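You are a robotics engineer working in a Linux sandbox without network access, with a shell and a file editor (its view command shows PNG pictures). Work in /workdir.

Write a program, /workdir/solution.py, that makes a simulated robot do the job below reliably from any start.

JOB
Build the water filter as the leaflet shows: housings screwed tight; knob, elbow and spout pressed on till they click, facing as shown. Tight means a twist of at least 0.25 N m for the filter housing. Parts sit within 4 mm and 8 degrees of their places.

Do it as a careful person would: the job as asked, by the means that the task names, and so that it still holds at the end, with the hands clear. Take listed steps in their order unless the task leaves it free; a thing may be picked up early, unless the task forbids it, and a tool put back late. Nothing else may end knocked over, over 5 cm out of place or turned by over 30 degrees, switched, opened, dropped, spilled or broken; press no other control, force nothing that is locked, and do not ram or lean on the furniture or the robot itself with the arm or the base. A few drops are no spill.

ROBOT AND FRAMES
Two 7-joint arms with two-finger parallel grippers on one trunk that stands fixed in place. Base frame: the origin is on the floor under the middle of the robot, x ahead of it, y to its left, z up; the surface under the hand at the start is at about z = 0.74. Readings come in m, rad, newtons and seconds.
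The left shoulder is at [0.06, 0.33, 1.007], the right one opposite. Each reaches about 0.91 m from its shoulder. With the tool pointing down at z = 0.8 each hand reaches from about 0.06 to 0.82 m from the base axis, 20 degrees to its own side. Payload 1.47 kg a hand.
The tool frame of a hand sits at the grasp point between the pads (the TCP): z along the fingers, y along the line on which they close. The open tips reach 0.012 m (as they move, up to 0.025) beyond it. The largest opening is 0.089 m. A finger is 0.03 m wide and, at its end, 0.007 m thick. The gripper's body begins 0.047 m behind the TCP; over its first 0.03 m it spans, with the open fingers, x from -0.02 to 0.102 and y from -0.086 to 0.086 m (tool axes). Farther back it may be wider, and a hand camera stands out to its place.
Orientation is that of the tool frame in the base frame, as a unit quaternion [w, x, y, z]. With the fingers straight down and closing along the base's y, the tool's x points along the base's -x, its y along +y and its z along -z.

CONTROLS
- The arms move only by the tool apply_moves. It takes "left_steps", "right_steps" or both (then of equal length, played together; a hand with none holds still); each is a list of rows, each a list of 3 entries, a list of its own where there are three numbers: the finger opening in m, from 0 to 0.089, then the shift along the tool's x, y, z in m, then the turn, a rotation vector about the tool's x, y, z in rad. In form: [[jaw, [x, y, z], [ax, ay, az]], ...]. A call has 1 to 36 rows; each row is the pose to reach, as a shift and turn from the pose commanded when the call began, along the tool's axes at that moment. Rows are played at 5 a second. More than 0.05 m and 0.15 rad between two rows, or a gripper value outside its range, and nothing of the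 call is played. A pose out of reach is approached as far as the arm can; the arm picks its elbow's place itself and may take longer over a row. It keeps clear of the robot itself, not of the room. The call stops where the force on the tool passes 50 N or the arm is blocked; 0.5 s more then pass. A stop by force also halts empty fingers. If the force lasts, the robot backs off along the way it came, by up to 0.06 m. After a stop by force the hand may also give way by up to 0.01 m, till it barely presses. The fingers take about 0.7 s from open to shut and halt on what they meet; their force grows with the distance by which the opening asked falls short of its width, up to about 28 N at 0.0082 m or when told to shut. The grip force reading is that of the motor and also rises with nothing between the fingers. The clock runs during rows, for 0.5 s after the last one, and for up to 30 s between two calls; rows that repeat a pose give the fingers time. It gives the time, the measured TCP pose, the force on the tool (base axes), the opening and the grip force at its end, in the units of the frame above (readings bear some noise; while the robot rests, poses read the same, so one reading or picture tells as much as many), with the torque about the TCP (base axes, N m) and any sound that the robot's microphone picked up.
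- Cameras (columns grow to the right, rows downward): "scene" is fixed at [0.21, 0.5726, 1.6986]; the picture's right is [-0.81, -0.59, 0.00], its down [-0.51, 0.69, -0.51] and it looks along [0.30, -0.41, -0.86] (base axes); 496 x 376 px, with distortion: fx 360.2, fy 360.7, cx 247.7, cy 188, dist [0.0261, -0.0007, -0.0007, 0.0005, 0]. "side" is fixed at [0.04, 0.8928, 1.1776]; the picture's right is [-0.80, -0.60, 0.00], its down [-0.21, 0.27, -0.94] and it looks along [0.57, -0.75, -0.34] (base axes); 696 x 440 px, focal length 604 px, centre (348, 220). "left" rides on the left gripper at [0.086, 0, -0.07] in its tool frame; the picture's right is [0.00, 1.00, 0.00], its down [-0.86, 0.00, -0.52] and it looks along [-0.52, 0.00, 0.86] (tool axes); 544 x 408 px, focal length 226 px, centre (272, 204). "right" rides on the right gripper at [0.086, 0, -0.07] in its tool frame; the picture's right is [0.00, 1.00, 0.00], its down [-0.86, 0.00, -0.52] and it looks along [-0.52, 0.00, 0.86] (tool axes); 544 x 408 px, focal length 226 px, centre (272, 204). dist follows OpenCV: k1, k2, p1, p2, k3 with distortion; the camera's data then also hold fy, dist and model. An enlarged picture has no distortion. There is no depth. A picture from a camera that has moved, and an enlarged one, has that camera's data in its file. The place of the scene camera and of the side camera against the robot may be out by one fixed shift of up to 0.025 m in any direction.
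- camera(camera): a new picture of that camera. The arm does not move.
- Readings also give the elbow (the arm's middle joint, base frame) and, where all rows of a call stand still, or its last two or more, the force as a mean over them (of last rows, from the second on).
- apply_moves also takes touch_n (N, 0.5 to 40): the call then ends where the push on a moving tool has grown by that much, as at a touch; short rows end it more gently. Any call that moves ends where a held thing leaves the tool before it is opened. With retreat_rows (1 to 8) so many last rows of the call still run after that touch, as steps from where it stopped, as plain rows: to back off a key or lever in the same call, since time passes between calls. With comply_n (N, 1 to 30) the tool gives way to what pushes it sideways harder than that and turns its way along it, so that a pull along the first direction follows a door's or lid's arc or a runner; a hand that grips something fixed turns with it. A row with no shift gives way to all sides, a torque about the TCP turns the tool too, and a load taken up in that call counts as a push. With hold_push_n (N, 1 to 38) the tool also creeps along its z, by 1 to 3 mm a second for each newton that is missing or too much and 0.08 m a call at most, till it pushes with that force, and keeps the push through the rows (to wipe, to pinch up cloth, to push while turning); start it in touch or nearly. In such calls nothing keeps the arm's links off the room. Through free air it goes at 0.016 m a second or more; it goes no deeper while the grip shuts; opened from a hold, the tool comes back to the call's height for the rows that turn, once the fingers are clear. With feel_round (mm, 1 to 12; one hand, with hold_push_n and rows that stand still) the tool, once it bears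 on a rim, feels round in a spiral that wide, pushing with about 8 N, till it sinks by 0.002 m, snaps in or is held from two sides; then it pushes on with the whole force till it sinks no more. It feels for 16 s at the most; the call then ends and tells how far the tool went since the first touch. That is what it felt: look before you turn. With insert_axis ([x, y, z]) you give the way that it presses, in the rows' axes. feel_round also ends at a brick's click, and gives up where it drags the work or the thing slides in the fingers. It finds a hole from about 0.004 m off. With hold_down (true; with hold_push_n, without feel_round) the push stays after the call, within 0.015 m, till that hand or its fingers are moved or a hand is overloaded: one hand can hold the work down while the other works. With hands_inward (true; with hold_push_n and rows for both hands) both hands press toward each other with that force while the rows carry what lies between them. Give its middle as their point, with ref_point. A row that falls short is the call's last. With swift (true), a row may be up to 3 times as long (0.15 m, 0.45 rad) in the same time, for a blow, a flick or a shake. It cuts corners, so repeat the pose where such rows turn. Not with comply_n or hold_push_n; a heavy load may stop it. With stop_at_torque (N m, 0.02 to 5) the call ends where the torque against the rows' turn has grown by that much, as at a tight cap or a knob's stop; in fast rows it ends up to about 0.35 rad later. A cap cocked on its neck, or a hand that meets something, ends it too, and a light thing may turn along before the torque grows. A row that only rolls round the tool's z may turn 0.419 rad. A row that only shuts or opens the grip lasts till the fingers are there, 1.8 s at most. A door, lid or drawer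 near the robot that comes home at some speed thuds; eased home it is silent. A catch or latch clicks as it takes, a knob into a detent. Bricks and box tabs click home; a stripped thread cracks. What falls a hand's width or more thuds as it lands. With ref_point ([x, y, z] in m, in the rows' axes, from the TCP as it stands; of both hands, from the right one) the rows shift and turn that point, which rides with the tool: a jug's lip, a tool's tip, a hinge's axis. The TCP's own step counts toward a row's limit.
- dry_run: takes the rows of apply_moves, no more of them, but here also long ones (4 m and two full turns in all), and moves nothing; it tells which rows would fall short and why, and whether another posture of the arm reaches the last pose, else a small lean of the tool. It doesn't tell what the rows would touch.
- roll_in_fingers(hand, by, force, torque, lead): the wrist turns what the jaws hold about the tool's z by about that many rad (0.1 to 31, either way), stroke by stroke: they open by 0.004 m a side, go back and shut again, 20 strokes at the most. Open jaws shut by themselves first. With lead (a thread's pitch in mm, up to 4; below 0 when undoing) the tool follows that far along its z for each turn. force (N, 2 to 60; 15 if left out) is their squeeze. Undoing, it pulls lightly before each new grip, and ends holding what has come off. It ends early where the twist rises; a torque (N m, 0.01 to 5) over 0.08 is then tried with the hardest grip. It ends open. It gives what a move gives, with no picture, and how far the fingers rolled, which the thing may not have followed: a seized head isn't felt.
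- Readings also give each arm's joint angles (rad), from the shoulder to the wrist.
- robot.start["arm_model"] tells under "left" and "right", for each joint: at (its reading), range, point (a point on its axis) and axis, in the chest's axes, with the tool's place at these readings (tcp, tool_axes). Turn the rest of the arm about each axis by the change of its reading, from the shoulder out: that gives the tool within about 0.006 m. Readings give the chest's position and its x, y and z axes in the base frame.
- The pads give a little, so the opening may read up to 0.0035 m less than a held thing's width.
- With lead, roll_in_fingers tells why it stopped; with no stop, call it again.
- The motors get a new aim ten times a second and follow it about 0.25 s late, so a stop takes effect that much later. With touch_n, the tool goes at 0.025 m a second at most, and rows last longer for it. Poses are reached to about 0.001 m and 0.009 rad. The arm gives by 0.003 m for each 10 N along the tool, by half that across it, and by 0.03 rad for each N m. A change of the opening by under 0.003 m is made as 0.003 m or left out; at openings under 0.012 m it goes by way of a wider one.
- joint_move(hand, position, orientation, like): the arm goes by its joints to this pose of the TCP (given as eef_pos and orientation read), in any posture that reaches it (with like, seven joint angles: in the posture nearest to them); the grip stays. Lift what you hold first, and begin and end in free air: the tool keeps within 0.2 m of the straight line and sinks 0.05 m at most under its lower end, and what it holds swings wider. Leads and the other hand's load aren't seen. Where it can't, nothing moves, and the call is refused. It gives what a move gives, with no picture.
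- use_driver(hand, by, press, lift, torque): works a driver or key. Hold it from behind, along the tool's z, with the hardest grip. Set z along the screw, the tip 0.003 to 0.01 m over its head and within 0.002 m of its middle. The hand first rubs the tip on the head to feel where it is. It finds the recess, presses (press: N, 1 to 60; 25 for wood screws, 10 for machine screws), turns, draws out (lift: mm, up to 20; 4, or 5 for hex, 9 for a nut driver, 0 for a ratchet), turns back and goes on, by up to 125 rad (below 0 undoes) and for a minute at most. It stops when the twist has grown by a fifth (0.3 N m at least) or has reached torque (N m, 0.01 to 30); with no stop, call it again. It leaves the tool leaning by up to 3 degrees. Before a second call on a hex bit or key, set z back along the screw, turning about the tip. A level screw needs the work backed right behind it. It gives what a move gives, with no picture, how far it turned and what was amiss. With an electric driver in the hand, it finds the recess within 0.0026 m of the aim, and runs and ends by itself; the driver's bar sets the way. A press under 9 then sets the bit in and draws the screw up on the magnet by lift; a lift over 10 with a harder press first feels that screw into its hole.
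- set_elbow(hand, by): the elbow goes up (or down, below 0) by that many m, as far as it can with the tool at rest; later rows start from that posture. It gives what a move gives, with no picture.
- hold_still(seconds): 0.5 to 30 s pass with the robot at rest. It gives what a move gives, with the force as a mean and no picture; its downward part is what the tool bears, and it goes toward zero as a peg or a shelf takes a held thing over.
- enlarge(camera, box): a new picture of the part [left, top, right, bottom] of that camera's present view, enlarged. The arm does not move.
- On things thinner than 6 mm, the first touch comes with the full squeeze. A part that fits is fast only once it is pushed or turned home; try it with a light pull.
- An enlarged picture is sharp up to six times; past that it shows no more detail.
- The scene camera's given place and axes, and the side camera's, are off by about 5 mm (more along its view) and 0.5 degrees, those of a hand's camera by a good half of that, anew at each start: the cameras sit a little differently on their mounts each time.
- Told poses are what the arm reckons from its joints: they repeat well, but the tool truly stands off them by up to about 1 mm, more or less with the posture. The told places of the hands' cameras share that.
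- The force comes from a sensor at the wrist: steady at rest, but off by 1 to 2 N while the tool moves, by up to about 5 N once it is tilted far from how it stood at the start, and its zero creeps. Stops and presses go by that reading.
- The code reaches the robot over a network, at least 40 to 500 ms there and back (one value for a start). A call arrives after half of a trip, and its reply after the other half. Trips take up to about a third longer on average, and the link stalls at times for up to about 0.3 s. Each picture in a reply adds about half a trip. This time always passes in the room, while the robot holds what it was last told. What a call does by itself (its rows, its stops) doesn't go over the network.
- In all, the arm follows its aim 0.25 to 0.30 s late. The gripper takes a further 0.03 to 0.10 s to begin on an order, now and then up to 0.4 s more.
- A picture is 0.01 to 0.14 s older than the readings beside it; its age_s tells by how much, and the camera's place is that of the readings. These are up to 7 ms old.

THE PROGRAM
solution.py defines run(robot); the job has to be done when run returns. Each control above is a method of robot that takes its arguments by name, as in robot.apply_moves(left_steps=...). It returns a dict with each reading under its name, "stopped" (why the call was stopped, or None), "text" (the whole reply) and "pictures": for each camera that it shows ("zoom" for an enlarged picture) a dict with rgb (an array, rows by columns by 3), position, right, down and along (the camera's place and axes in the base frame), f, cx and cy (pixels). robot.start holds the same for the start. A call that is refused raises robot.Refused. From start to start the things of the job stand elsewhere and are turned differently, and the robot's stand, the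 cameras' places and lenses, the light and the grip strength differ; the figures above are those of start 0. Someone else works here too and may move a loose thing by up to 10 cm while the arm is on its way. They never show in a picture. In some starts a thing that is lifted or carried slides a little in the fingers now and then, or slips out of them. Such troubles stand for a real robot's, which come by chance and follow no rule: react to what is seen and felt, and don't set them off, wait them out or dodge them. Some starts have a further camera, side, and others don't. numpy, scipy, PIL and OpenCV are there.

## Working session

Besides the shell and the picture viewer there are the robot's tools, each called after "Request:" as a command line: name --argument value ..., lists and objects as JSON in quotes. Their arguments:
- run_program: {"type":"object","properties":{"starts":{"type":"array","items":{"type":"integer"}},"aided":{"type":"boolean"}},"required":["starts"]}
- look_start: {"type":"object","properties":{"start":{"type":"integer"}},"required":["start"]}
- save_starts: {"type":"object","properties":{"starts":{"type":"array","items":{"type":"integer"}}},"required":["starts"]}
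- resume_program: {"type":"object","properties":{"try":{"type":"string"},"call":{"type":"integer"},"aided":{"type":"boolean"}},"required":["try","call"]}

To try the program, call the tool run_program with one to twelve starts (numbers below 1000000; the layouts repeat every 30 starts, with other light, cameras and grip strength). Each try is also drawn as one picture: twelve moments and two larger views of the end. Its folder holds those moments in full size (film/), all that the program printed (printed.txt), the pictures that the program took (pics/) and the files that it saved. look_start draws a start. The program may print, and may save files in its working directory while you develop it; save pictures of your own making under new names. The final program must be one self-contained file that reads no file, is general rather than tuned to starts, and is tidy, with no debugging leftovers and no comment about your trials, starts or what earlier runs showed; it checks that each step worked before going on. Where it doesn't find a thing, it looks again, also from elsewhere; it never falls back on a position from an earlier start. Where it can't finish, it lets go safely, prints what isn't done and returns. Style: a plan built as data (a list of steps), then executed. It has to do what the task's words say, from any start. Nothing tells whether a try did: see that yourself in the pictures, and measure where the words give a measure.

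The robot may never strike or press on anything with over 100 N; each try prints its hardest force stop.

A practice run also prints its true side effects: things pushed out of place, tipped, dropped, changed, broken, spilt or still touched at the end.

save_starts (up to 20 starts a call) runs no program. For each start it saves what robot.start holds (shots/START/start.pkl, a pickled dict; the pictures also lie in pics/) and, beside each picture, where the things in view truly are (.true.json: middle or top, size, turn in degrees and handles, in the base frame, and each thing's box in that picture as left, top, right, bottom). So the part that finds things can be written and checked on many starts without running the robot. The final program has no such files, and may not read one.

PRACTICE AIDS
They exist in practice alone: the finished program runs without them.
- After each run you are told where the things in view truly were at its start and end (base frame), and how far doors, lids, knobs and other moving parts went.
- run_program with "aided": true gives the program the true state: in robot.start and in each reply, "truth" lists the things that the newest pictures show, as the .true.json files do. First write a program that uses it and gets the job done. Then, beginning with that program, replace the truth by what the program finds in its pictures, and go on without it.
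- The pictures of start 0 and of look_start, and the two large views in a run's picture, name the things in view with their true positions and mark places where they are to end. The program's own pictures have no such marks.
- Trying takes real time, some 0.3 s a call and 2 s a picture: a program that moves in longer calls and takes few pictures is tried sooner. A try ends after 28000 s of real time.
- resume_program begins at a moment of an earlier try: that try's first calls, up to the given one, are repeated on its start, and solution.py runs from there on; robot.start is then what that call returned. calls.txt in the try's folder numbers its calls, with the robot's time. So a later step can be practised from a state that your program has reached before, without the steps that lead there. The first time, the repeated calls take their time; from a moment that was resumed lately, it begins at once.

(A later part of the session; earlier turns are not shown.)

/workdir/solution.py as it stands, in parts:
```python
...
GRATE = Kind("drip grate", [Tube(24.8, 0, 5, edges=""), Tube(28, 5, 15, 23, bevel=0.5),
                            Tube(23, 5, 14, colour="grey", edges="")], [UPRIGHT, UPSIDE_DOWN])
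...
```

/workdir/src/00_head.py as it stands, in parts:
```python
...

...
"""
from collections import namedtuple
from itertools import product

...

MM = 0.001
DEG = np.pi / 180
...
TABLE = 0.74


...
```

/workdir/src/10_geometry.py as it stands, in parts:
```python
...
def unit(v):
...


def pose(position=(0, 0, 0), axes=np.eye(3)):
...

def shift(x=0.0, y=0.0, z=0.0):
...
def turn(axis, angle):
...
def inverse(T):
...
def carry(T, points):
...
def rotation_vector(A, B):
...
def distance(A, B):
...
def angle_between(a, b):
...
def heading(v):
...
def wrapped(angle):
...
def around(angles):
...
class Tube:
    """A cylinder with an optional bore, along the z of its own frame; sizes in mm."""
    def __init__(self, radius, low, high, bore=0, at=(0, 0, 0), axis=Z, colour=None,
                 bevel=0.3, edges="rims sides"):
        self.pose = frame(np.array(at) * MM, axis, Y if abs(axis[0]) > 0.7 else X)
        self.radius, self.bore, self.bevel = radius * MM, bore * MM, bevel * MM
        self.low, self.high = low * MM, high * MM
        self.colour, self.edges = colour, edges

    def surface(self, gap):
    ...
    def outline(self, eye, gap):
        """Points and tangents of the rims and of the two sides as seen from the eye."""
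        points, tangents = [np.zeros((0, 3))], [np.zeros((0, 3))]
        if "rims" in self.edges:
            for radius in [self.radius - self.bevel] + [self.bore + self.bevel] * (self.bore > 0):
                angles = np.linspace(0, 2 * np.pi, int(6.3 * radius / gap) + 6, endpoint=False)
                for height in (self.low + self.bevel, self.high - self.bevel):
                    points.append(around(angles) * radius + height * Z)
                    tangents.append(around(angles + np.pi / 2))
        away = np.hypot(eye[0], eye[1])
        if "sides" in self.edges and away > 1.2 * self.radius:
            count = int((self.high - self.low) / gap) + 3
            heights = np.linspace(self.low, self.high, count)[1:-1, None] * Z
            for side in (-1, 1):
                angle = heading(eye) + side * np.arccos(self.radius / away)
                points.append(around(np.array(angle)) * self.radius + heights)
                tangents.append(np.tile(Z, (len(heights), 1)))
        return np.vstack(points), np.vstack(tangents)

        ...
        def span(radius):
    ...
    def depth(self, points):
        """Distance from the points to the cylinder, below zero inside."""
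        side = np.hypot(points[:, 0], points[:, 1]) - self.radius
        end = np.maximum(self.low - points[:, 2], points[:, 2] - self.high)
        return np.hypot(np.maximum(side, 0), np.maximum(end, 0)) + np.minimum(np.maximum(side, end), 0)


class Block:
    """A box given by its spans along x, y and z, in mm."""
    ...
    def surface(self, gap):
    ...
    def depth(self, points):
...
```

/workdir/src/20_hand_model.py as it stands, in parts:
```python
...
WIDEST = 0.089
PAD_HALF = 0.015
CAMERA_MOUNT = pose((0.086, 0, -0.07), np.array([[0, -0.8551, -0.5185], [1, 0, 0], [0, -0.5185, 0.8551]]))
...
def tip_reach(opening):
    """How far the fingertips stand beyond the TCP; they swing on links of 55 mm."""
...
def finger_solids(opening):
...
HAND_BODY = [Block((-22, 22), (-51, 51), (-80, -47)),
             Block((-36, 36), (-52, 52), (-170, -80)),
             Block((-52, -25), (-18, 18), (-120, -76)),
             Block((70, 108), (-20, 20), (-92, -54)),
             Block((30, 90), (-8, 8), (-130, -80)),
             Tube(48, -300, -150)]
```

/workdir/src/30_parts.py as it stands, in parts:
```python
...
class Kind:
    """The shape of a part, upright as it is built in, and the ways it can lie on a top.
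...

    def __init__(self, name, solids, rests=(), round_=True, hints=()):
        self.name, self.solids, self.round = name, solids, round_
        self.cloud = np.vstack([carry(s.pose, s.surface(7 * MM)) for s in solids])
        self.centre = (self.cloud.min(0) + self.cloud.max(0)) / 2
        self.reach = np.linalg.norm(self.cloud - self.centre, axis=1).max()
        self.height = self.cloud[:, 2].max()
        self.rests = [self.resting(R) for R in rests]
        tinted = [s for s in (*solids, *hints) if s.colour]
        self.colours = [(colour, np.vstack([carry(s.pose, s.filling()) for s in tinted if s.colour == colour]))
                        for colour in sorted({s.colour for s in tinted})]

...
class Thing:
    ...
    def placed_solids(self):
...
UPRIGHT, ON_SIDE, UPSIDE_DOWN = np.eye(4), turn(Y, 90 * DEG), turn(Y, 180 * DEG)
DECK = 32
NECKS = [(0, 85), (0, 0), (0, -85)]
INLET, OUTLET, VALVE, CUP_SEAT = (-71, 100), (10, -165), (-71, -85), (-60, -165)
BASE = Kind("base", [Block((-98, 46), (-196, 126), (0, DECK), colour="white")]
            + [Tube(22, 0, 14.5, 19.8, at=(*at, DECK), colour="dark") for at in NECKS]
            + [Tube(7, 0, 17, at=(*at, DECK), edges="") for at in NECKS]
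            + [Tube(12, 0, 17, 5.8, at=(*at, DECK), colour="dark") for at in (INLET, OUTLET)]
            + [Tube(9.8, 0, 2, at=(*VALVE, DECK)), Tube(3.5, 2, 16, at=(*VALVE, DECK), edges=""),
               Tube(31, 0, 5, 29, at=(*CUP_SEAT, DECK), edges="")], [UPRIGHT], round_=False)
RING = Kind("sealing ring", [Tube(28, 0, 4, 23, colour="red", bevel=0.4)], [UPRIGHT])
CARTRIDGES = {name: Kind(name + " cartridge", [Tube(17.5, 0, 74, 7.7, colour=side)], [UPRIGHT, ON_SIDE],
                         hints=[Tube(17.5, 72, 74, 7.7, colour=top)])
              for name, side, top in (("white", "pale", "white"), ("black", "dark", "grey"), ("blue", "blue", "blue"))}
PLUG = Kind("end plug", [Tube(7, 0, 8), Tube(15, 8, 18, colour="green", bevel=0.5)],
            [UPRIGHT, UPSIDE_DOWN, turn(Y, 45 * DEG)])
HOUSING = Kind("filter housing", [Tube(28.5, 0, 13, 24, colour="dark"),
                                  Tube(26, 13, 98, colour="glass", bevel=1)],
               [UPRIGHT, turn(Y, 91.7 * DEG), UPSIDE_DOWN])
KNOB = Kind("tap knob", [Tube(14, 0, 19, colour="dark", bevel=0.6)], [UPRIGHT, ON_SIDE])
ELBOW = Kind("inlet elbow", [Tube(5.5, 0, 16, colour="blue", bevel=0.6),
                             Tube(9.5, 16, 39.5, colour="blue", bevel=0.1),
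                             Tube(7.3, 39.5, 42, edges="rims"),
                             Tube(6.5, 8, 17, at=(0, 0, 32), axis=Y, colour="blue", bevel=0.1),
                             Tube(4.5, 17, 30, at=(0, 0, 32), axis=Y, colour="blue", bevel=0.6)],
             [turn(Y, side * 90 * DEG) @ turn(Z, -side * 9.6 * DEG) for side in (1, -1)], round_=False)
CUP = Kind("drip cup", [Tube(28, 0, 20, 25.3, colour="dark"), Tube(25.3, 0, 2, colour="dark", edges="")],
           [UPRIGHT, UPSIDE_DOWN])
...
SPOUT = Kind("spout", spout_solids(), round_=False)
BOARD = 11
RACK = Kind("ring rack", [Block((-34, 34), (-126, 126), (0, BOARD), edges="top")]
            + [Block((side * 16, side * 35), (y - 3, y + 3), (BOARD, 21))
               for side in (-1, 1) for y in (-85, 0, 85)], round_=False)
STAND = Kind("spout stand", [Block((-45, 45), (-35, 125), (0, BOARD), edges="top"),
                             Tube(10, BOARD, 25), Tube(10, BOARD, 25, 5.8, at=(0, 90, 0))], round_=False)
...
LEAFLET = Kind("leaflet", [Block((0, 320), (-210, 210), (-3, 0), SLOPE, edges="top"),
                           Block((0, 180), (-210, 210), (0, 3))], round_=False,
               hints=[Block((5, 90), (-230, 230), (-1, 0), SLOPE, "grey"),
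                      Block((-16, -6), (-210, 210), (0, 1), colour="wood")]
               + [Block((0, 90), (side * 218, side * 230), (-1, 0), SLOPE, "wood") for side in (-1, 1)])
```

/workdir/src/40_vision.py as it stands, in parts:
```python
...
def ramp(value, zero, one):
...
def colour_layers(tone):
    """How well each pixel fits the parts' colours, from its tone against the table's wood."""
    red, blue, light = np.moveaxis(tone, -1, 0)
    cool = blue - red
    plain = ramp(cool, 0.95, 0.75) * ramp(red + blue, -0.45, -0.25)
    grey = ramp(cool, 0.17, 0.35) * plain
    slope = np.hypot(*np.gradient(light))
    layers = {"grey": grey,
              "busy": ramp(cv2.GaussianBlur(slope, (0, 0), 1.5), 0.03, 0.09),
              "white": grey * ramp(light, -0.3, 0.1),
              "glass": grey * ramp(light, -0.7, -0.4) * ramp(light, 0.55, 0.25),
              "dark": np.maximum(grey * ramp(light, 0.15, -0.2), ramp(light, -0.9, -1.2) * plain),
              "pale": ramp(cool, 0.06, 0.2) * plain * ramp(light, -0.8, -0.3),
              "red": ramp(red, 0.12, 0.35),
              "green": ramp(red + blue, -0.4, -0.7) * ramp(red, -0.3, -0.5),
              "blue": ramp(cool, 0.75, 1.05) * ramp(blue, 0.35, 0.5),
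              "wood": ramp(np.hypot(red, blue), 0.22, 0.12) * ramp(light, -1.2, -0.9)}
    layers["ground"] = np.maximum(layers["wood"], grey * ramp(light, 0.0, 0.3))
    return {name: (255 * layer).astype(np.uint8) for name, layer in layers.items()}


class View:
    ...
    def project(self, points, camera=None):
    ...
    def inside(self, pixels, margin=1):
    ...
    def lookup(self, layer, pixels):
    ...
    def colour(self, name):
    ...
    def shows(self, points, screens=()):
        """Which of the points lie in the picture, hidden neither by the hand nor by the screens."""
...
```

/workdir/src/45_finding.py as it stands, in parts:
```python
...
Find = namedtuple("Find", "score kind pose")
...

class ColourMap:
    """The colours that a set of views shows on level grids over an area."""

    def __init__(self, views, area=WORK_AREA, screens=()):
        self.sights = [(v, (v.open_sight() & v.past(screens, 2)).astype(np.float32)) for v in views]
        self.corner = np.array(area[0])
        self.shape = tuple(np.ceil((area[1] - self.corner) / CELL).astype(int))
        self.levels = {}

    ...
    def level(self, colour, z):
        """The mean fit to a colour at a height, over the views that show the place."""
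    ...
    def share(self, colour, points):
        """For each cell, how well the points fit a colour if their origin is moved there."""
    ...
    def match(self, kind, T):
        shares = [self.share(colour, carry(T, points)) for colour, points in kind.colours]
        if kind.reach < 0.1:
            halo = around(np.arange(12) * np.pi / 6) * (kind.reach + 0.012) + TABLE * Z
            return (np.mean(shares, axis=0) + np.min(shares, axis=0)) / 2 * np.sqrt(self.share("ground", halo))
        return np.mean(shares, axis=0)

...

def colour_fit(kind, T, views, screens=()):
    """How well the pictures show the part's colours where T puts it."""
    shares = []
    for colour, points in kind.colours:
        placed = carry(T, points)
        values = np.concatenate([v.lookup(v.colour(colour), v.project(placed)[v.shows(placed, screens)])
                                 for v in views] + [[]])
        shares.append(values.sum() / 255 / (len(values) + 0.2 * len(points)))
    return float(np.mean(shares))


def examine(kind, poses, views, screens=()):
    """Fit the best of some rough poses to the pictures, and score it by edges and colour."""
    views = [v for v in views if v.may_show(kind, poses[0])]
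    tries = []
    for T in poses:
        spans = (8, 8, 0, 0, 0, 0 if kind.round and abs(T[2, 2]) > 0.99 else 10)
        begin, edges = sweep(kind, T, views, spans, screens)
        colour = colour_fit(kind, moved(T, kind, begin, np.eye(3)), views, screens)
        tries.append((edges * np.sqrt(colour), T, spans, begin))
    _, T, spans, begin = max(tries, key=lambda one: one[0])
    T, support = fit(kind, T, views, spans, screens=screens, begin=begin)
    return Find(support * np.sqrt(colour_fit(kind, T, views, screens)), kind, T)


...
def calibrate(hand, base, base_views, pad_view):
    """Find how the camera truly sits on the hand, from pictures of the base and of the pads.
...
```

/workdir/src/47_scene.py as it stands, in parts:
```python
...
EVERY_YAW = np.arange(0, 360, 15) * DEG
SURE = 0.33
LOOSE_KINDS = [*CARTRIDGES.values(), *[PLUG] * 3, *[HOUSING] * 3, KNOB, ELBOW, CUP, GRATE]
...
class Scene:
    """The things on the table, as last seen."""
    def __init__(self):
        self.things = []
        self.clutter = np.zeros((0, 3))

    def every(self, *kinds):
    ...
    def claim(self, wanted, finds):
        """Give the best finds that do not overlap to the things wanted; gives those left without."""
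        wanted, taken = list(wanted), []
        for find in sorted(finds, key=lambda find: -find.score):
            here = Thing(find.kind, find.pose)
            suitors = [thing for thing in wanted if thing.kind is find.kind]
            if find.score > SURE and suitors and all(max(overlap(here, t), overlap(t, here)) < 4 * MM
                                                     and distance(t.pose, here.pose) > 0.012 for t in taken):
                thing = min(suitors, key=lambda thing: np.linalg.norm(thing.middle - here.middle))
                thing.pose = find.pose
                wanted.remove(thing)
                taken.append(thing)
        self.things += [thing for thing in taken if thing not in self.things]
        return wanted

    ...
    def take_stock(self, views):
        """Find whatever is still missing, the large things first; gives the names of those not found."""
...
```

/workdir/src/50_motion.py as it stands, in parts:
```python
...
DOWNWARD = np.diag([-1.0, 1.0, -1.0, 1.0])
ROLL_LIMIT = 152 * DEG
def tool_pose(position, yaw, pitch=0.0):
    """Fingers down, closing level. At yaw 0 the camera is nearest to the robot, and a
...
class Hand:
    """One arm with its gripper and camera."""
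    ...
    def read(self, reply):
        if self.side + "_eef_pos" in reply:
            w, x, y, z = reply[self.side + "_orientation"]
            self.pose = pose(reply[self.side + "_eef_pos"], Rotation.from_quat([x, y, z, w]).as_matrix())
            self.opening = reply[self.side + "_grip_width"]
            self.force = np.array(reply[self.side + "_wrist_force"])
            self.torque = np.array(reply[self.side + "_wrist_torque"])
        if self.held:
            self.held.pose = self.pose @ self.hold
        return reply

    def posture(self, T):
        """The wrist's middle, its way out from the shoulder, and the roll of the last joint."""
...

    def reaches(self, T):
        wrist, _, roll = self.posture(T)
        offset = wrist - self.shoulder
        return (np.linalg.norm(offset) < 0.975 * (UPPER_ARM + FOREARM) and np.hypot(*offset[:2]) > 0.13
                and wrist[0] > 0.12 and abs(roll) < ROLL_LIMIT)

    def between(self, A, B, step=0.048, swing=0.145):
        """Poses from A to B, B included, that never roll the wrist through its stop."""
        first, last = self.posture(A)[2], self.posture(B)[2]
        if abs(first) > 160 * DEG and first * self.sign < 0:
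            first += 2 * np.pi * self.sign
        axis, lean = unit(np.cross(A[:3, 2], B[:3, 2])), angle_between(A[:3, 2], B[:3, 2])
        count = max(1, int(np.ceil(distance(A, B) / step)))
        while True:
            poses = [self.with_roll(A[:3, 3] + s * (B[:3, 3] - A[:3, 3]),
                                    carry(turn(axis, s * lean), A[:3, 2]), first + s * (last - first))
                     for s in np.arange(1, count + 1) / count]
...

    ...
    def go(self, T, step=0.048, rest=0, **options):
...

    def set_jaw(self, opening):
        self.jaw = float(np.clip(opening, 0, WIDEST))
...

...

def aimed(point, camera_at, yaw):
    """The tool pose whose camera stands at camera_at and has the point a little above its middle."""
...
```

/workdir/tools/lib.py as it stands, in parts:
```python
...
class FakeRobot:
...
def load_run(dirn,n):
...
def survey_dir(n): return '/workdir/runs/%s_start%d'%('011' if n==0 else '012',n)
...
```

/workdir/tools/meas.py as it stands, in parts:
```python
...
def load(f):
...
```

View /tmp/m.png

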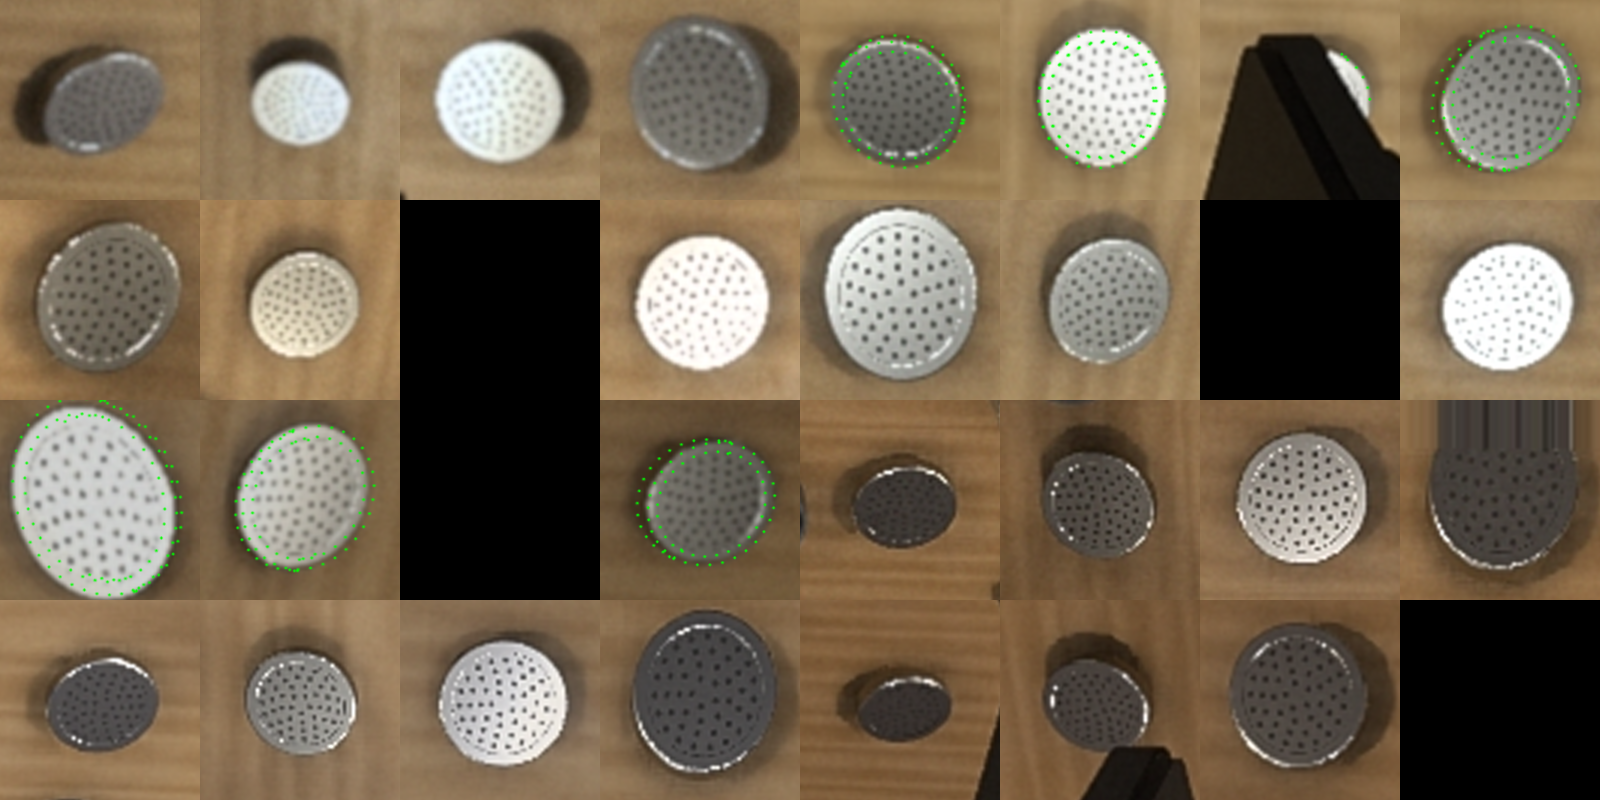

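```bash
cd /workdir; python3 - <<'E'
s=open('src/30_parts.py').read()
old=s[s.index("GRATE = "):s.index("SPOUT = ")]
new='''GRATE = Kind("drip grate", [Tube(24.8, 0, 5, edges=""), Tube(28, 5, 13, edges=""),
                            Tube(27.2, 13, 15, colour="grey", edges="top")], [UPRIGHT])
'''
s=s.replace(old,new)
open('src/30_parts.py','w').write(s)
s=open('src/10_geometry.py').read()
old=s[s.index('        if "rims" in self.edges:'):s.index("        away = np.hypot(eye")]
new='''        rims = [z for name, z in (("top", self.high - self.bevel), ("foot", self.low + self.bevel))
                if name in self.edges]
        for height, radius in product(rims, [self.radius - self.bevel] + [self.bore + self.bevel] * (self.bore > 0)):
            angles = np.linspace(0, 2 * np.pi, int(6.3 * radius / gap) + 6, endpoint=False)
            points.append(around(angles) * radius + height * Z)
            tangents.append(around(angles + np.pi / 2))
'''
s=s.replace(old,new).replace('edges="rims sides"','edges="top foot sides"')
open('src/10_geometry.py','w').write(s)
s=open('src/30_parts.py').read()
s=s.replace('edges="rims"','edges="top"')
open('src/30_parts.py','w').write(s)
s=open('src/45_finding.py').read()
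s=s.replace('''            halo = around(np.arange(12) * np.pi / 6) * (kind.reach + 0.012) + TABLE * Z
            return (np.mean(shares, axis=0) + np.min(shares, axis=0)) / 2 * np.sqrt(self.share("ground", halo))
''','''            ground = self.share("ground", halo(kind))
            return (np.mean(shares, axis=0) + np.min(shares, axis=0)) / 2 * np.sqrt(ground)
''')
s=s.replace('''class ColourMap:''','''def halo(kind):
    """Points on the table round a part that rests over the origin."""
    return around(np.arange(12) * np.pi / 6) * (kind.reach + 0.012) + TABLE * Z


class ColourMap:''')
old=s[s.index("def colour_fit"):s.index("def examine")]
new='''def colour_share(colour, points, views, screens):
    values = np.concatenate([v.lookup(v.colour(colour), v.project(points)[v.shows(points, screens)])
                             for v in views] + [[]])
    return values.sum() / 255 / (len(values) + 0.2 * len(points))


def colour_fit(kind, T, views, screens=()):
    """How well the pictures show the part's colours where T puts it."""
    return float(np.mean([colour_share(colour, carry(T, points), views, screens) for colour, points in kind.colours]))


'''
s=s.replace(old,new)
s=s.replace('''    return Find(support * np.sqrt(colour_fit(kind, T, views, screens)), kind, T)
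''','''    alone = 1.0
    if kind.reach < 0.1:
        ring = halo(kind) + carry(T, kind.centre) * (1, 1, 0)
        alone = ramp(colour_share("ground", ring, views, [*screens, *Thing(kind, T).placed_solids()]), -0.3, 0.5)
    return Find(support * np.sqrt(colour_fit(kind, T, views, screens)) * alone, kind, T)
''')
open('src/45_finding.py','w').write(s)
E
(python3 tools/evalscene.py 0 1 2 3 4 5 > /tmp/o1 2>&1 & python3 tools/evalscene.py 6 7 8 9 10 11 > /tmp/o2 2>&1; wait); cat /tmp/o1 /tmp/o2
```

```text
0 12 s miss ['drip cup'] ['drip grate off 247', ('drip grate', [0.833, 0.446, 0.747], np.float64(1.0))] white car 0.7/0.33 | black car 0.66/0.26 | blue cart 0.66/0.23 | end plug 0.65,0.57,0.65/0.44 | filter ho 0.74,0.59,0.61/0.19 | tap knob 0.87/0.49 | inlet elb 0.86/0.29 | drip cup 0.44/0.25 | drip grat 0.59/0.78
1 11 s miss ['drip cup'] ['drip grate off 103', ('drip grate', [0.534, 0.303, 0.747], np.float64(1.0))] white car 0.76/0.34 | black car 0.8/0.24 | blue cart 0.77/0.2 | end plug 0.77,0.85,0.85/0.34 | filter ho 0.62,0.69,0.62/0.37 | tap knob 0.83/0.38 | inlet elb 0.65/0.28 | drip cup 0.66/0.26 | drip grat 0.74/0.77
2 12 s miss ['drip cup'] ['drip grate off 121', ('drip grate', [0.768, 0.414, 0.747], np.float64(1.0))] white car 0.81/0.29 | black car 0.84/0.35 | blue cart 0.78,0.76/0.17 | end plug 0.69,0.73,0.74/0 | filter ho 0.71,0.64,0.63/0.31 | tap knob 0.78/0.4 | inlet elb 0.75,0.36/0.42 | drip cup 0.58/0.27 | drip grat 0.74/0.79
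3 12 s miss ['tap knob'] [('drip grate', [0.699, 0.261, 0.747], np.float64(1.0))] white car 0.79/0.27 | black car 0.86/0.3 | blue cart 0.87,0.28/0.16 | end plug 0.86,0.77,0.78/0.32 | filter ho 0.68,0.76,0.76,0.32/0.15 | inlet elb 0.72,0.45/0.26 | drip cup 0.73/0.4 | drip grat 0.83/0.82 | tap knob /0.38
4 12 s miss [] [('drip grate', [0.623, 0.331, 0.747], np.float64(1.0))] white car 0.84/0.36 | black car 0.9/0.28 | blue cart 0.89,0.89/0.19 | end plug 0.79,0.77,0.71/0.27 | filter ho 0.76,0.76,0.59/0.2 | tap knob 0.82/0.38 | inlet elb 0.8,0.79/0.28 | drip cup 0.75/0.21 | drip grat 0.91/0.8
5 11 s miss [] [('drip grate', [0.703, 0.404, 0.747], np.float64(1.0))] white car 0.72/0.26 | black car 0.69/0.33 | blue cart 0.61/0.28 | end plug 0.73,0.69,0.79/0.36 | filter ho 0.64,0.67,0.7/0.32 | tap knob 0.69/0.42 | inlet elb 0.75/0.27 | drip cup 0.59/0.22 | drip grat 0.75/0.71
6 11 s miss [] [('drip grate', [0.659, 0.318, 0.747], np.float64(1.0))] white car 0.81/0.42 | black car 0.72/0.31 | blue cart 0.81/0.23 | end plug 0.77,0.82,0.73/0.35 | filter ho 0.61,0.52,0.6/0.36 | tap knob 0.8/0.43 | inlet elb 0.7/0.29 | drip cup 0.67/0.24 | drip grat 0.88/0.74
7 12 s miss ['drip cup'] ['drip grate off 280', ('drip grate', [0.608, 0.325, 0.747], np.float64(1.0))] white car 0.7/0.32 | black car 0.67/0.25 | blue cart 0.67/0.17 | end plug 0.7,0.84,0.77/0.41 | filter ho 0.82,0.79,0.62/0.15 | tap knob 0.79/0.43 | inlet elb 0.71/0.25 | drip cup 0.56/0.21 | drip grat 0.79/0.79
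8 12 s miss [] [('drip grate', [0.703, 0.268, 0.747], np.float64(1.0))] white car 0.79/0.36 | black car 0.88/0.35 | blue cart 0.87,0.25/0.17 | end plug 0.79,0.77,0.73/0.47 | filter ho 0.76,0.69,0.74/0.21 | tap knob 0.7/0.44 | inlet elb 0.79/0.44 | drip cup 0.68/0.4 | drip grat 0.82/0.79
9 12 s miss ['white cartridge'] [('drip grate', [0.659, 0.472, 0.747], np.float64(1.0))] black car 0.84/0.3 | blue cart 0.87,0.87/0.2 | end plug 0.77,0.76,0.6/0.35 | filter ho 0.69,0.63,0.64/0.46 | tap knob 0.74/0.44 | inlet elb 0.7/0.28 | drip cup 0.7/0.28 | drip grat 0.87/0.69 | white car /0.33
10 12 s miss [] [('drip grate', [0.741, 0.357, 0.747], np.float64(1.0))] white car 0.8/0.41 | black car 0.87/0.3 | blue cart 0.78/0.21 | end plug 0.85,0.89,0.81/0.3 | filter ho 0.68,0.65,0.66/0.18 | tap knob 0.76/0.33 | inlet elb 0.75/0.44 | drip cup 0.65/0.28 | drip grat 0.82/0.81
11 12 s miss [] [('drip grate', [0.656, 0.314, 0.747], np.float64(1.0))] white car 0.82/0.23 | black car 0.85/0.39 | blue cart 0.81/0.21 | end plug 0.83,0.84,0.74/0.42 | filter ho 0.61,0.72,0.27,0.49/0.2 | tap knob 0.89/0.49 | inlet elb 0.79/0.34 | drip cup 0.7/0.49 | drip grat 0.78/0.78
```

```bash
cd /workdir
python3 - <<'E'
s=open('src/47_scene.py').read()
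s=s.replace('''        for find in sorted(finds, key=lambda find: -find.score):''','''        for find in sorted(finds, key=lambda find: (find.kind is GRATE, -find.score)):''')
s=s.replace('''        """Give the best finds that do not overlap to the things wanted; gives those left without."""''','''        """Give the best finds that do not overlap to the things wanted; gives those left without.

        The grate comes last, as its plain outline fits the cup too.
        """''')
s=s.replace("SURE = 0.33","SURE = 0.4").replace("        self.clutter = np.zeros((0, 3))\n","")
s+='''
    def note_clutter(self, views):
        """Box in whatever else stands on the table: places that no picture shows as wood or as a known thing."""
        colours = ColourMap(views, screens=[pair for thing in self.things for pair in thing.placed_solids()])
        heights = np.zeros(colours.shape)
        for z in np.arange(0.006, 0.25, 0.012):
            solid = (colours.level("other", TABLE + z) > 0.8) & (heights > z - 0.02)
            heights[solid] = z + 0.006
        tall = cv2.morphologyEx((heights > 0.03).astype(np.uint8), cv2.MORPH_OPEN, np.ones((5, 5), np.uint8))
        count, labels = cv2.connectedComponents(tall)
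        for label in range(1, count):
            cells = np.argwhere(labels == label)
            centre, size, angle = cv2.minAreaRect((colours.corner + CELL * cells).astype(np.float32) / MM)
            box = Block((-size[0] / 2, size[0] / 2), (-size[1] / 2, size[1] / 2), (0, heights[labels == label].max() / MM))
            self.things.append(Thing(Kind("other thing", [box]), shift(*np.array(centre) * MM, TABLE) @ turn(Z, angle * DEG)))
'''
open('src/47_scene.py','w').write(s)
s=open('src/40_vision.py').read()
s=s.replace('''    layers["ground"] =''','''    layers["other"] = 1 - layers["wood"]
    layers["ground"] =''')
open('src/40_vision.py','w').write(s)
s=open('src/10_geometry.py').read()
s=s.replace('''        """Distance from the points to the cylinder, below zero inside."""
        side = np.hypot(points[:, 0], points[:, 1]) - self.radius
''','''        """Distance from the points to the material, below zero inside."""
        radius = np.hypot(points[:, 0], points[:, 1])
        side = np.maximum(radius - self.radius, self.bore - radius if self.bore else -1)
''')
open('src/10_geometry.py','w').write(s)
E
cat > /tmp/a.py <<'E'
exec(open('/workdir/tools/lib.py').read())
cal=pickle.load(open('/workdir/exp/calib.pkl','rb'))
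out={}
for n in map(int,sys.argv[1:]):
    H,V=load_run(survey_dir(n),n)
    for s in H: H[s].lens_error,B,H[s].wood=cal[n,s]
    W=V[:4]+V[8:12]; S=Scene(); miss=S.take_stock(W); k=len(S.things)
    out[n]=[(t.kind.name,t.pose) for t in S.things]
    t=time.time(); S.note_clutter(W)
    print(n,miss,round(time.time()-t,1),[(t.pose[:2,3].round(2).tolist(),(t.kind.solids[0].half*2000).round().tolist()) for t in S.things[k:]])
pickle.dump(out,open('/workdir/exp/scenes%s.pkl'%sys.argv[1],'wb'))
E
(python3 /tmp/a.py 0 1 2 3 4 5 > /tmp/o1 2>&1 & python3 /tmp/a.py 6 7 8 9 10 11 > /tmp/o2 2>&1; wait); cat /tmp/o1 /tmp/o2
```

```text
0 [] 0.2 [([0.7, -0.67], [442.0, 111.0, 120.0]), ([0.6, 0.52], [40.0, 36.0, 72.0]), ([0.85, 0.7], [24.0, 64.0, 60.0]), ([0.92, -0.45], [40.0, 67.0, 108.0])]
1 [] 0.3 [([0.79, -0.7], [24.0, 76.0, 60.0]), ([0.88, 0.65], [100.0, 112.0, 108.0]), ([0.92, -0.55], [37.0, 76.0, 96.0])]
2 [] 0.2 [([0.69, -0.64], [429.0, 165.0, 204.0]), ([0.73, -0.51], [16.0, 28.0, 84.0]), ([0.89, -0.54], [88.0, 104.0, 132.0])]
3 ['tap knob'] 0.2 [([0.59, -0.7], [209.0, 47.0, 108.0]), ([0.81, -0.67], [207.0, 100.0, 108.0]), ([0.84, 0.7], [16.0, 40.0, 60.0]), ([0.93, -0.45], [41.0, 79.0, 120.0])]
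4 [] 0.2 [([0.86, -0.68], [68.0, 120.0, 108.0]), ([0.85, 0.67], [60.0, 72.0, 108.0]), ([0.93, -0.51], [47.0, 93.0, 132.0])]
5 [] 0.2 [([0.69, -0.67], [418.0, 113.0, 144.0]), ([0.92, -0.4], [40.0, 40.0, 96.0]), ([0.93, -0.56], [36.0, 32.0, 72.0])]
6 [] 0.2 [([0.87, 0.65], [108.0, 100.0, 96.0]), ([0.92, -0.56], [40.0, 79.0, 96.0])]
7 [] 0.3 [([0.38, 0.17], [36.0, 40.0, 84.0]), ([0.71, -0.67], [476.0, 111.0, 144.0]), ([0.85, 0.7], [20.0, 52.0, 60.0]), ([0.93, -0.45], [44.0, 73.0, 120.0])]
8 [] 0.2 [([0.59, -0.7], [44.0, 208.0, 96.0]), ([0.81, -0.65], [213.0, 107.0, 108.0]), ([0.83, 0.7], [16.0, 24.0, 48.0]), ([0.92, -0.45], [52.0, 52.0, 120.0])]
9 ['white cartridge'] 0.2 [([0.71, -0.64], [457.0, 164.0, 192.0]), ([0.75, -0.52], [32.0, 24.0, 96.0]), ([0.9, -0.54], [80.0, 108.0, 120.0])]
10 [] 0.2 [([0.84, -0.7], [16.0, 40.0, 60.0]), ([0.87, 0.66], [112.0, 108.0, 108.0]), ([0.92, -0.55], [37.0, 74.0, 96.0])]
11 [] 0.2 [([0.69, -0.67], [422.0, 104.0, 144.0]), ([0.92, -0.57], [36.0, 44.0, 72.0]), ([0.92, -0.39], [32.0, 44.0, 108.0])]
```

```bash
cd /workdir; python3 - <<'E'
s=open('src/50_motion.py').read()
s=s.replace('''            self.force = np.array(reply[self.side + "_wrist_force"])
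            self.torque = np.array(reply[self.side + "_wrist_torque"])
''','''            self.force = np.array(reply[self.side + "_wrist_force"])
            self.last_joint = reply[self.side + "_joint angles"][6]
''')
old=s[s.index("    def reaches"):s.index("    def between")]
s=s.replace(old,'''    def strain(self, T):
        """How awkward a pose is for the arm; infinite if it is out of reach."""
        wrist, _, roll = self.posture(T)
        stretch, near = self.stretch(T), np.hypot(*(wrist - self.shoulder)[:2])
        if stretch > 0.98 or near < 0.13 or wrist[0] < 0.12 or abs(roll) > ROLL_LIMIT:
            return np.inf
        return 3 * ramp(stretch, 0.92, 0.98) ** 2 + 2 * ramp(near, 0.22, 0.13) + ramp(abs(roll), 2.0, ROLL_LIMIT)

''')
s=s.replace('''        if abs(first) > 160 * DEG and first * self.sign < 0:
            first += 2 * np.pi * self.sign
''','''        if A is self.pose:
            first = wrapped(first + self.sign * self.last_joint) - self.sign * self.last_joint
''')
s=s.replace('''    def set_jaw(self, opening):''','''    def go_exactly(self, T):
        """Go to a pose and correct what the joints' friction leaves over."""
        for _ in range(4):
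            reply = self.go(T, 0.02)
            if reply["stopped"] or (distance(self.pose, T) < 0.35 * MM
                                    and np.linalg.norm(rotation_vector(self.pose, T)) < 0.005):
                break
        return reply

    def set_jaw(self, opening):''')
s=s[:s.index("def aimed")].rstrip()+'''

    def viewpoint(self, point, height, turned, aside=(0, 0, 0)):
        """A pose that has the point in the picture, from as nearly overhead as the arm can."""
        outward = unit((point - self.shoulder) * (1, 1, 0))
        upright = tool_pose((0, 0, 0), heading(outward) + turned * self.sign)
        sight = carry(upright, (-np.sin(22 * DEG), 0, np.cos(22 * DEG)))
        for back in np.arange(0, 0.3, 0.02):
            way = back * outward - height * Z - aside
            T = (pose(point - way) @ turn(unit(np.cross(sight, way)), angle_between(sight, way))
                 @ upright @ pose(-CAMERA_MOUNT[:3, 3]))
            if self.stretch(T) < 0.95:
                break
        return T
'''
open('src/50_motion.py','w').write(s)
s=open('src/00_head.py').read()
s=s.replace("from itertools","from functools import lru_cache\nfrom itertools")
open('src/00_head.py','w').write(s)
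E
cat > src/60_planning.py <<'E'


# ---------------------------------------------------------------- choosing grips and paths

NEAR = 0.016
YAWS = np.arange(0, 360, 15)
Grip = namedtuple("Grip", "hold width opening yaws cost")
Move = namedtuple("Move", "cost hand thing grip hold goal")


def raised(T, height):
    return shift(z=height) @ T


@lru_cache(None)
def hand_points(millimetres):
    """Points over the hand at a jaw opening, and the room that each should be given."""
    fingers = [carry(s.pose, s.surface(4 * MM if k % 4 < 2 else 7 * MM))
               for k, s in enumerate(finger_solids(millimetres * MM))]
    points = np.vstack(fingers + [carry(s.pose, s.surface(11 * MM)) for s in HAND_BODY])
    return points, np.interp(points[:, 2], (-0.15, -0.05, 0), (12 * MM, 4 * MM, 0))


class Room:
    """The scene as obstacles."""

    def __init__(self, scene, but=()):
        self.obstacles = []
        for thing in scene.things:
            if thing not in but:
                cloud = carry(thing.pose, thing.kind.cloud)
                self.obstacles.append((thing, cloud.min(0) - NEAR - 0.01, cloud.max(0) + NEAR + 0.01,
                                       [(inverse(T @ s.pose), s) for T, s in thing.placed_solids()]))

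    def gaps(self, points, margins):
        """The least distance from the points to the table (under None) and to each thing near them."""
        gaps, low, high = {None: (points[:, 2] - margins).min() - TABLE}, points.min(0), points.max(0)
        for thing, first, last, solids in self.obstacles:
            if (first < high).all() and (last > low).all():
                near = ((points > first) & (points < last)).all(1)
                if near.any():
                    gaps[thing] = min((s.depth(carry(back, points[near])) - margins[near]).min() for back, s in solids)
        return gaps

    def hand_gaps(self, T, opening, load=None):
        points, margins = hand_points(round(opening / MM))
        if load is not None:
            points, margins = np.vstack([points, load]), np.concatenate([margins, np.zeros(len(load))])
        return self.gaps(carry(T, points), margins)

    def crowding(self, T, opening, own=None):
        """A cost for bringing the hand straight down to T; infinite if it would touch something."""
        gaps = {}
        for height in (0, 0.012, 0.03, 0.06):
            for thing, gap in self.hand_gaps(raised(T, height), opening).items():
                gaps[thing] = min(gap, gaps.get(thing, 1))
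                if gap < 0.5 * MM and (thing is None or thing.kind.sure):
                    return np.inf
        fixed = [None, own] + [thing for thing in gaps if thing and thing.kind is BASE]
        return sum(2 * ramp(gap, 3 * MM, 0) ** 2 if thing in fixed else 5 * ramp(gap, NEAR, 0) ** 3
                   for thing, gap in gaps.items())

    def path(self, hand, goal, opening):
        """Poses that take the hand and what it holds to the goal, as low as is clear."""
        load = carry(hand.hold, hand.held.kind.cloud) if hand.held else None
        ends = [self.hand_gaps(T, opening, load) for T in (hand.pose, goal)]
        routes = [[goal]]
        for rise, back in product((0, 0.03, 0.06, 0.1, 0.15, 0.2, 0.26), (0, 0.07)):
            top = max(hand.pose[2, 3], goal[2, 3]) + rise
            routes.append([pose(-back * unit((T[:3, 3] - hand.shoulder) * (1, 1, 0))) @ raised(T, top - T[2, 3])
                           for T in (hand.pose, goal)] + [goal])
        best = (-np.inf, None)
        for route in routes:
            corners = [hand.pose] + route
            poses = [T for A, B in zip(corners, route) if distance(A, B) > MM or B is goal
                     for T in hand.between(A, B, 0.04)]
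            worst = 0.0 if max(map(hand.stretch, poses)) < max(0.99, hand.stretch(goal)) else -0.004
            for A, B in zip([hand.pose] + poses, poses):
                for T in hand.between(A, B, 0.021, 0.1):
                    gaps = self.hand_gaps(T, opening, load)
                    worst = min([worst] + [gap - min(NEAR, *(end.get(thing, 1) - MM for end in ends))
                                           for thing, gap in gaps.items()])
                if worst < best[0]:
                    break
            if worst > best[0]:
                best = (worst, poses)
            if worst >= 0:
                break
        return best[1]


def grips(width, span, wanted, pitches, tips, aside=0, yaws=YAWS, slack=14):
    """Ways to grip across a part's upright axis, in mm and degrees.

    The pads are to cover a wanted length of the span of heights; tips lists the heights at
    which the axis may pass the fingers' ends.
    """
    result, axis = [], np.arange(span[0] + 0.5, span[1])[:, None] * Z * MM
    reach = tip_reach(width * MM)
    for pitch, tip, corner in product(pitches, tips, (0, 7, 13)):
        across = -np.sign(pitch) * corner
        hold = shift(0, aside * MM, tip * MM) @ DOWNWARD @ turn(Y, pitch * DEG) @ shift(-across * MM, 0, -reach)
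        x, _, z = carry(inverse(hold), axis).T
        covered = np.sum((np.abs(x) < PAD_HALF) & (z < reach) & (z > reach - 36 * MM))
        if covered >= 0.45 * wanted and (pitch or not corner):
            cost = 6 * max(1 - covered / wanted, 0) + 0.04 * corner
            result.append(Grip(hold, width * MM, min((width + slack) * MM, WIDEST), yaws, cost))
    return result


SLIGHT, STEEP = (0, -10, 10, -20, 20, -30, 30), (-40, 40, -50, 50, -60, 60)
CARTRIDGE_GRIPS = grips(35, (0, 74), 28, SLIGHT + STEEP, (44, 30))
GRIPS = {RING: grips(10.5, (0, 4), 3, SLIGHT, (-1, -2.5), aside=22.7, slack=11.5),
         PLUG: grips(30, (8, 18), 8, SLIGHT + STEEP, (9.5, 11, 12.5)),
         HOUSING: grips(52, (13, 98), 28, SLIGHT + STEEP, (66, 52)),
         KNOB: grips(28, (0, 19), 13, SLIGHT + STEEP, (3, 6, 9)),
         CUP: grips(56, (0, 20), 11, SLIGHT, (7, 10, 13)),
         GRATE: grips(56, (5, 15), 8, SLIGHT, (6.5, 8, 10)),
         ELBOW: (grips(19, (16, 40), 20, SLIGHT, (18, 22), yaws=(90, 270))
                 + grips(39.5, (27, 37), 8, SLIGHT + STEEP, (22, 26, 28), aside=10.25, yaws=(0,))),
         SPOUT: grips(9.2, (31, 125), 22, SLIGHT, (100, 95), yaws=(0, 180), slack=25),
         **dict.fromkeys(CARTRIDGES.values(), CARTRIDGE_GRIPS)}
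GRIPS[ELBOW] += [grip._replace(hold=grip.hold @ turn(Z, np.pi)) for grip in GRIPS[ELBOW] if grip.yaws == (0,)]


def best_move(hand, thing, start, goal, room, goal_room, any_yaw, choice=None):
    """The cheapest grip with which a hand can take a thing from the start to the goal, or None."""
    choice = choice or GRIPS[thing.kind]
    spins = [turn(Z, yaw * DEG) for yaw in YAWS]

    def first_guess(T):
        lean = angle_between(T[:3, 2], -Z)
        return hand.strain(T) + (lean / (30 * DEG)) ** 2 + (T[2, 1] / 0.25) ** 2 if lean < 72 * DEG else np.inf

    costs = np.array([[[first_guess(end @ spin @ grip.hold) if yaw in grip.yaws or (end is goal and any_yaw) else np.inf
                        for yaw, spin in zip(YAWS, spins)] for grip in choice] for end in (start, goal)])
    checked = np.zeros(costs.shape, bool)
    pairing = np.where(np.eye(len(YAWS), dtype=bool) | any_yaw, 0, np.inf)
    fixed = np.array([grip.cost for grip in choice])[:, None, None] + pairing
    while True:
        total = fixed + costs[0][:, :, None] + costs[1][:, None, :]
        g, a, b = np.unravel_index(total.argmin(), total.shape)
        grip = choice[g]
        if not np.isfinite(total[g, a, b]):
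            return None
        if not checked[0, g, a]:
            costs[0, g, a] += room.crowding(start @ spins[a] @ grip.hold, grip.opening, thing)
            checked[0, g, a] = True
        elif not checked[1, g, b]:
            costs[1, g, b] += goal_room.crowding(goal @ spins[b] @ grip.hold, grip.width + 0.008)
            checked[1, g, b] = True
        else:
            return Move(total[g, a, b], hand, thing, grip, spins[a] @ grip.hold, goal @ spins[b] @ inverse(spins[a]))
E
python3 - <<'E'
s=open('/workdir/src/30_parts.py').read()
s=s.replace("round_=True, hints=()):","round_=True, hints=(), sure=True):").replace("self.name, self.solids, self.round = name, solids, round_","self.name, self.solids, self.round, self.sure = name, solids, round_, sure")
open('/workdir/src/30_parts.py','w').write(s)
s=open('/workdir/src/47_scene.py').read()
s=s.replace('Kind("other thing", [box])','Kind("other thing", [box], sure=False)')
open('/workdir/src/47_scene.py','w').write(s)
E
cat >> tools/lib.py <<'E'
KINDS={k.name:k for k in [BASE,RING,PLUG,HOUSING,KNOB,ELBOW,CUP,GRATE,SPOUT,RACK,STAND,LEAFLET,*CARTRIDGES.values()]}
def load_scene(n):
    d={}
    for f in glob.glob('/workdir/exp/scenes*.pkl'): d.update(pickle.load(open(f,'rb')))
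    S=Scene(); S.things=[Thing(KINDS[k],T) for k,T in d[n]]; r=FakeRobot(n)
    return S,[Hand(r,s) for s in ('left','right')]
def describe(m):
    if not m: return 'none'
    h=m.hold; P=m.thing.pose@h; G=m.goal@h
    f=lambda T:'yaw%d lean%d'%(heading(-T[:3,0] if abs(T[2,0])<.99 else T[:3,2])/DEG,angle_between(T[:3,2],-Z)/DEG)
    return '%s c%.1f g%.1f w%.0f [%s>%s]'%(m.hand.side[0],m.cost,m.grip.cost,m.grip.width*1000,f(P),f(G))
E
cat > /tmp/a.py <<'E'
exec(open('/workdir/tools/lib.py').read())
print({k.name:len(v) for k,v in GRIPS.items()},len(hand_points(40)[0]))
for n in map(int,sys.argv[1:]):
    S,H=load_scene(n); B=S.every(BASE)[0].pose
    on=lambda at,z=0:B@shift(at[0]*MM,at[1]*MM,(DECK+z)*MM)
    jobs=[(RING,on(a,12)) for a in NECKS]+[(k,on(a)) for k,a in zip(CARTRIDGES.values(),NECKS)]+[(PLUG,on(a,66)) for a in NECKS]+[(HOUSING,on(a,4)) for a in NECKS]+[(KNOB,on(VALVE,4)),(ELBOW,on(INLET,1)),(CUP,on(CUP_SEAT)),(GRATE,on(CUP_SEAT,15)),(SPOUT,on(OUTLET,17))]
    for kind,goal in jobs:
        t=time.time(); ths=[x for x in S.every(kind) if not x.built_in]
        if not ths: continue
        ms=[best_move(h,th,th.pose,goal,Room(S),Room(S,[th]),kind.round) for th in ths for h in H]
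        ms=[m for m in ms if m]; m=min(ms,key=lambda m:m.cost) if ms else None
        print(n,kind.name[:8],describe(m),'%.1fs'%(time.time()-t),end=' | ')
        th=m.thing if m else ths[0]; th.pose=goal if kind!=RING else raised(goal,-0.012); th.built_in=True
    print()
E
(python3 /tmp/a.py 0 1 > /tmp/o1 2>&1 & python3 /tmp/a.py 2 9 > /tmp/o2 2>&1; wait); cat /tmp/o1 /tmp/o2
```

```text
{'sealing ring': 38, 'end plug': 111, 'filter housing': 74, 'tap knob': 111, 'drip cup': 57, 'drip grate': 57, 'inlet elbow': 260, 'spout': 38, 'white cartridge': 74, 'black cartridge': 74, 'blue cartridge': 74} 3172
0 sealing  none 8.3s | 0 sealing  none 5.2s | 0 sealing  none 2.5s | 0 white ca l c0.0 g0.0 w35 [yaw105 lean0>yaw59 lean0] 0.6s | 0 black ca l c0.0 g0.0 w35 [yaw105 lean0>yaw44 lean0] 0.8s | 0 blue car l c0.0 g0.0 w35 [yaw75 lean0>yaw44 lean0] 0.6s | 0 end plug l c2.9 g0.8 w30 [yaw45 lean0>yaw74 lean0] 8.5s | 0 end plug l c2.9 g0.8 w30 [yaw75 lean0>yaw104 lean0] 6.5s | 0 end plug l c3.3 g0.0 w30 [yaw135 lean9>yaw89 lean9] 2.7s | 0 filter h l c0.3 g0.0 w52 [yaw75 lean9>yaw149 lean9] 1.9s | 0 filter h l c5.0 g0.3 w52 [yaw84 lean41>yaw14 lean50] 1.1s | 0 filter h l c5.7 g0.5 w52 [yaw50 lean31>yaw-150 lean59] 0.5s | 0 tap knob r c0.8 g0.0 w28 [yaw59 lean9>yaw-45 lean9] 1.2s | 0 inlet el none 0.1s | 0 drip cup none 0.3s | 0 drip gra l c3.8 g0.0 w56 [yaw-165 lean19>yaw-150 lean19] 1.1s | 0 spout r c0.2 g0.0 w9 [yaw-174 lean9>yaw179 lean9] 0.0s | 
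1 sealing  none 5.8s | 1 sealing  none 4.2s | 1 sealing  none 2.0s | 1 white ca l c0.0 g0.0 w35 [yaw59 lean0>yaw45 lean0] 0.6s | 1 black ca l c0.2 g0.0 w35 [yaw119 lean9>yaw45 lean9] 0.6s | 1 blue car l c0.2 g0.0 w35 [yaw75 lean9>yaw30 lean9] 0.6s | 1 end plug l c2.9 g0.8 w30 [yaw119 lean0>yaw135 lean0] 8.6s | 1 end plug l c2.9 g0.8 w30 [yaw59 lean0>yaw75 lean0] 5.9s | 1 end plug l c3.3 g0.0 w30 [yaw89 lean9>yaw90 lean9] 2.2s | 1 filter h r c5.0 g0.3 w52 [yaw178 lean41>yaw-14 lean50] 1.4s | 1 filter h r c5.1 g0.3 w52 [yaw98 lean41>yaw-164 lean50] 0.9s | 1 filter h r c5.1 g0.3 w52 [yaw89 lean41>yaw-119 lean50] 0.5s | 1 tap knob r c0.4 g0.0 w28 [yaw75 lean9>yaw-44 lean9] 1.4s | 1 inlet el none 0.1s | 1 drip cup l c0.2 g0.0 w56 [yaw75 lean9>yaw-179 lean9] 0.7s | 1 drip gra r c1.9 g0.0 w56 [yaw-149 lean9>yaw-74 lean9] 2.4s | 1 spout r c0.2 g0.0 w9 [yaw-168 lean9>yaw-179 lean9] 0.0s | 
{'sealing ring': 38, 'end plug': 111, 'filter housing': 74, 'tap knob': 111, 'drip cup': 57, 'drip grate': 57, 'inlet elbow': 260, 'spout': 38, 'white cartridge': 74, 'black cartridge': 74, 'blue cartridge': 74} 3172
2 sealing  none 5.7s | 2 sealing  none 4.0s | 2 sealing  none 2.0s | 2 white ca l c0.0 g0.0 w35 [yaw105 lean0>yaw59 lean0] 0.6s | 2 black ca l c0.2 g0.0 w35 [yaw-45 lean9>yaw59 lean9] 0.6s | 2 blue car l c0.0 g0.0 w35 [yaw89 lean0>yaw44 lean0] 0.6s | 2 end plug l c2.9 g0.8 w30 [yaw89 lean0>yaw179 lean0] 7.3s | 2 end plug l c2.9 g0.8 w30 [yaw89 lean0>yaw179 lean0] 5.6s | 2 end plug l c2.9 g0.8 w30 [yaw75 lean0>yaw44 lean0] 2.6s | 2 filter h l c5.0 g0.3 w52 [yaw107 lean41>yaw-105 lean50] 1.9s | 2 filter h r c5.1 g0.3 w52 [yaw111 lean41>yaw-165 lean50] 1.4s | 2 filter h r c13.0 g2.4 w52 [yaw105 lean42>yaw-165 lean59] 1.0s | 2 tap knob r c1.5 g0.0 w28 [yaw-165 lean19>yaw-120 lean19] 1.1s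 | 2 inlet el none 0.1s | 2 drip cup none 0.3s | 2 drip gra l c1.9 g0.0 w56 [yaw165 lean9>yaw179 lean9] 1.5s | 2 spout r c1.9 g0.5 w9 [yaw-172 lean9>yaw179 lean9] 0.1s | 
9 sealing  none 6.5s | 9 sealing  none 4.4s | 9 sealing  none 2.3s | 9 black ca l c0.0 g0.0 w35 [yaw105 lean0>yaw59 lean0] 0.6s | 9 blue car l c2.0 g0.0 w35 [yaw180 lean29>yaw74 lean29] 0.6s | 9 end plug l c0.0 g0.0 w30 [yaw75 lean0>yaw59 lean0] 2.8s | 9 end plug l c2.9 g0.8 w30 [yaw89 lean0>yaw149 lean0] 5.2s | 9 end plug l c2.9 g0.8 w30 [yaw89 lean0>yaw-165 lean0] 2.6s | 9 filter h l c5.0 g0.3 w52 [yaw174 lean41>yaw-120 lean50] 1.6s | 9 filter h r c5.2 g0.3 w52 [yaw70 lean41>yaw-165 lean50] 1.1s | 9 filter h r c7.5 g0.9 w52 [yaw-141 lean34>yaw-135 lean59] 0.7s | 9 tap knob r c0.4 g0.0 w28 [yaw75 lean9>yaw-45 lean9] 1.2s | 9 inlet el none 0.1s | 9 drip cup none 0.3s | 9 drip gra l c1.6 g0.0 w56 [yaw89 lean0>yaw89 lean0] 1.7s | 9 spout r c1.9 g0.5 w9 [yaw179 lean9>yaw179 lean9] 0.1s | 
```

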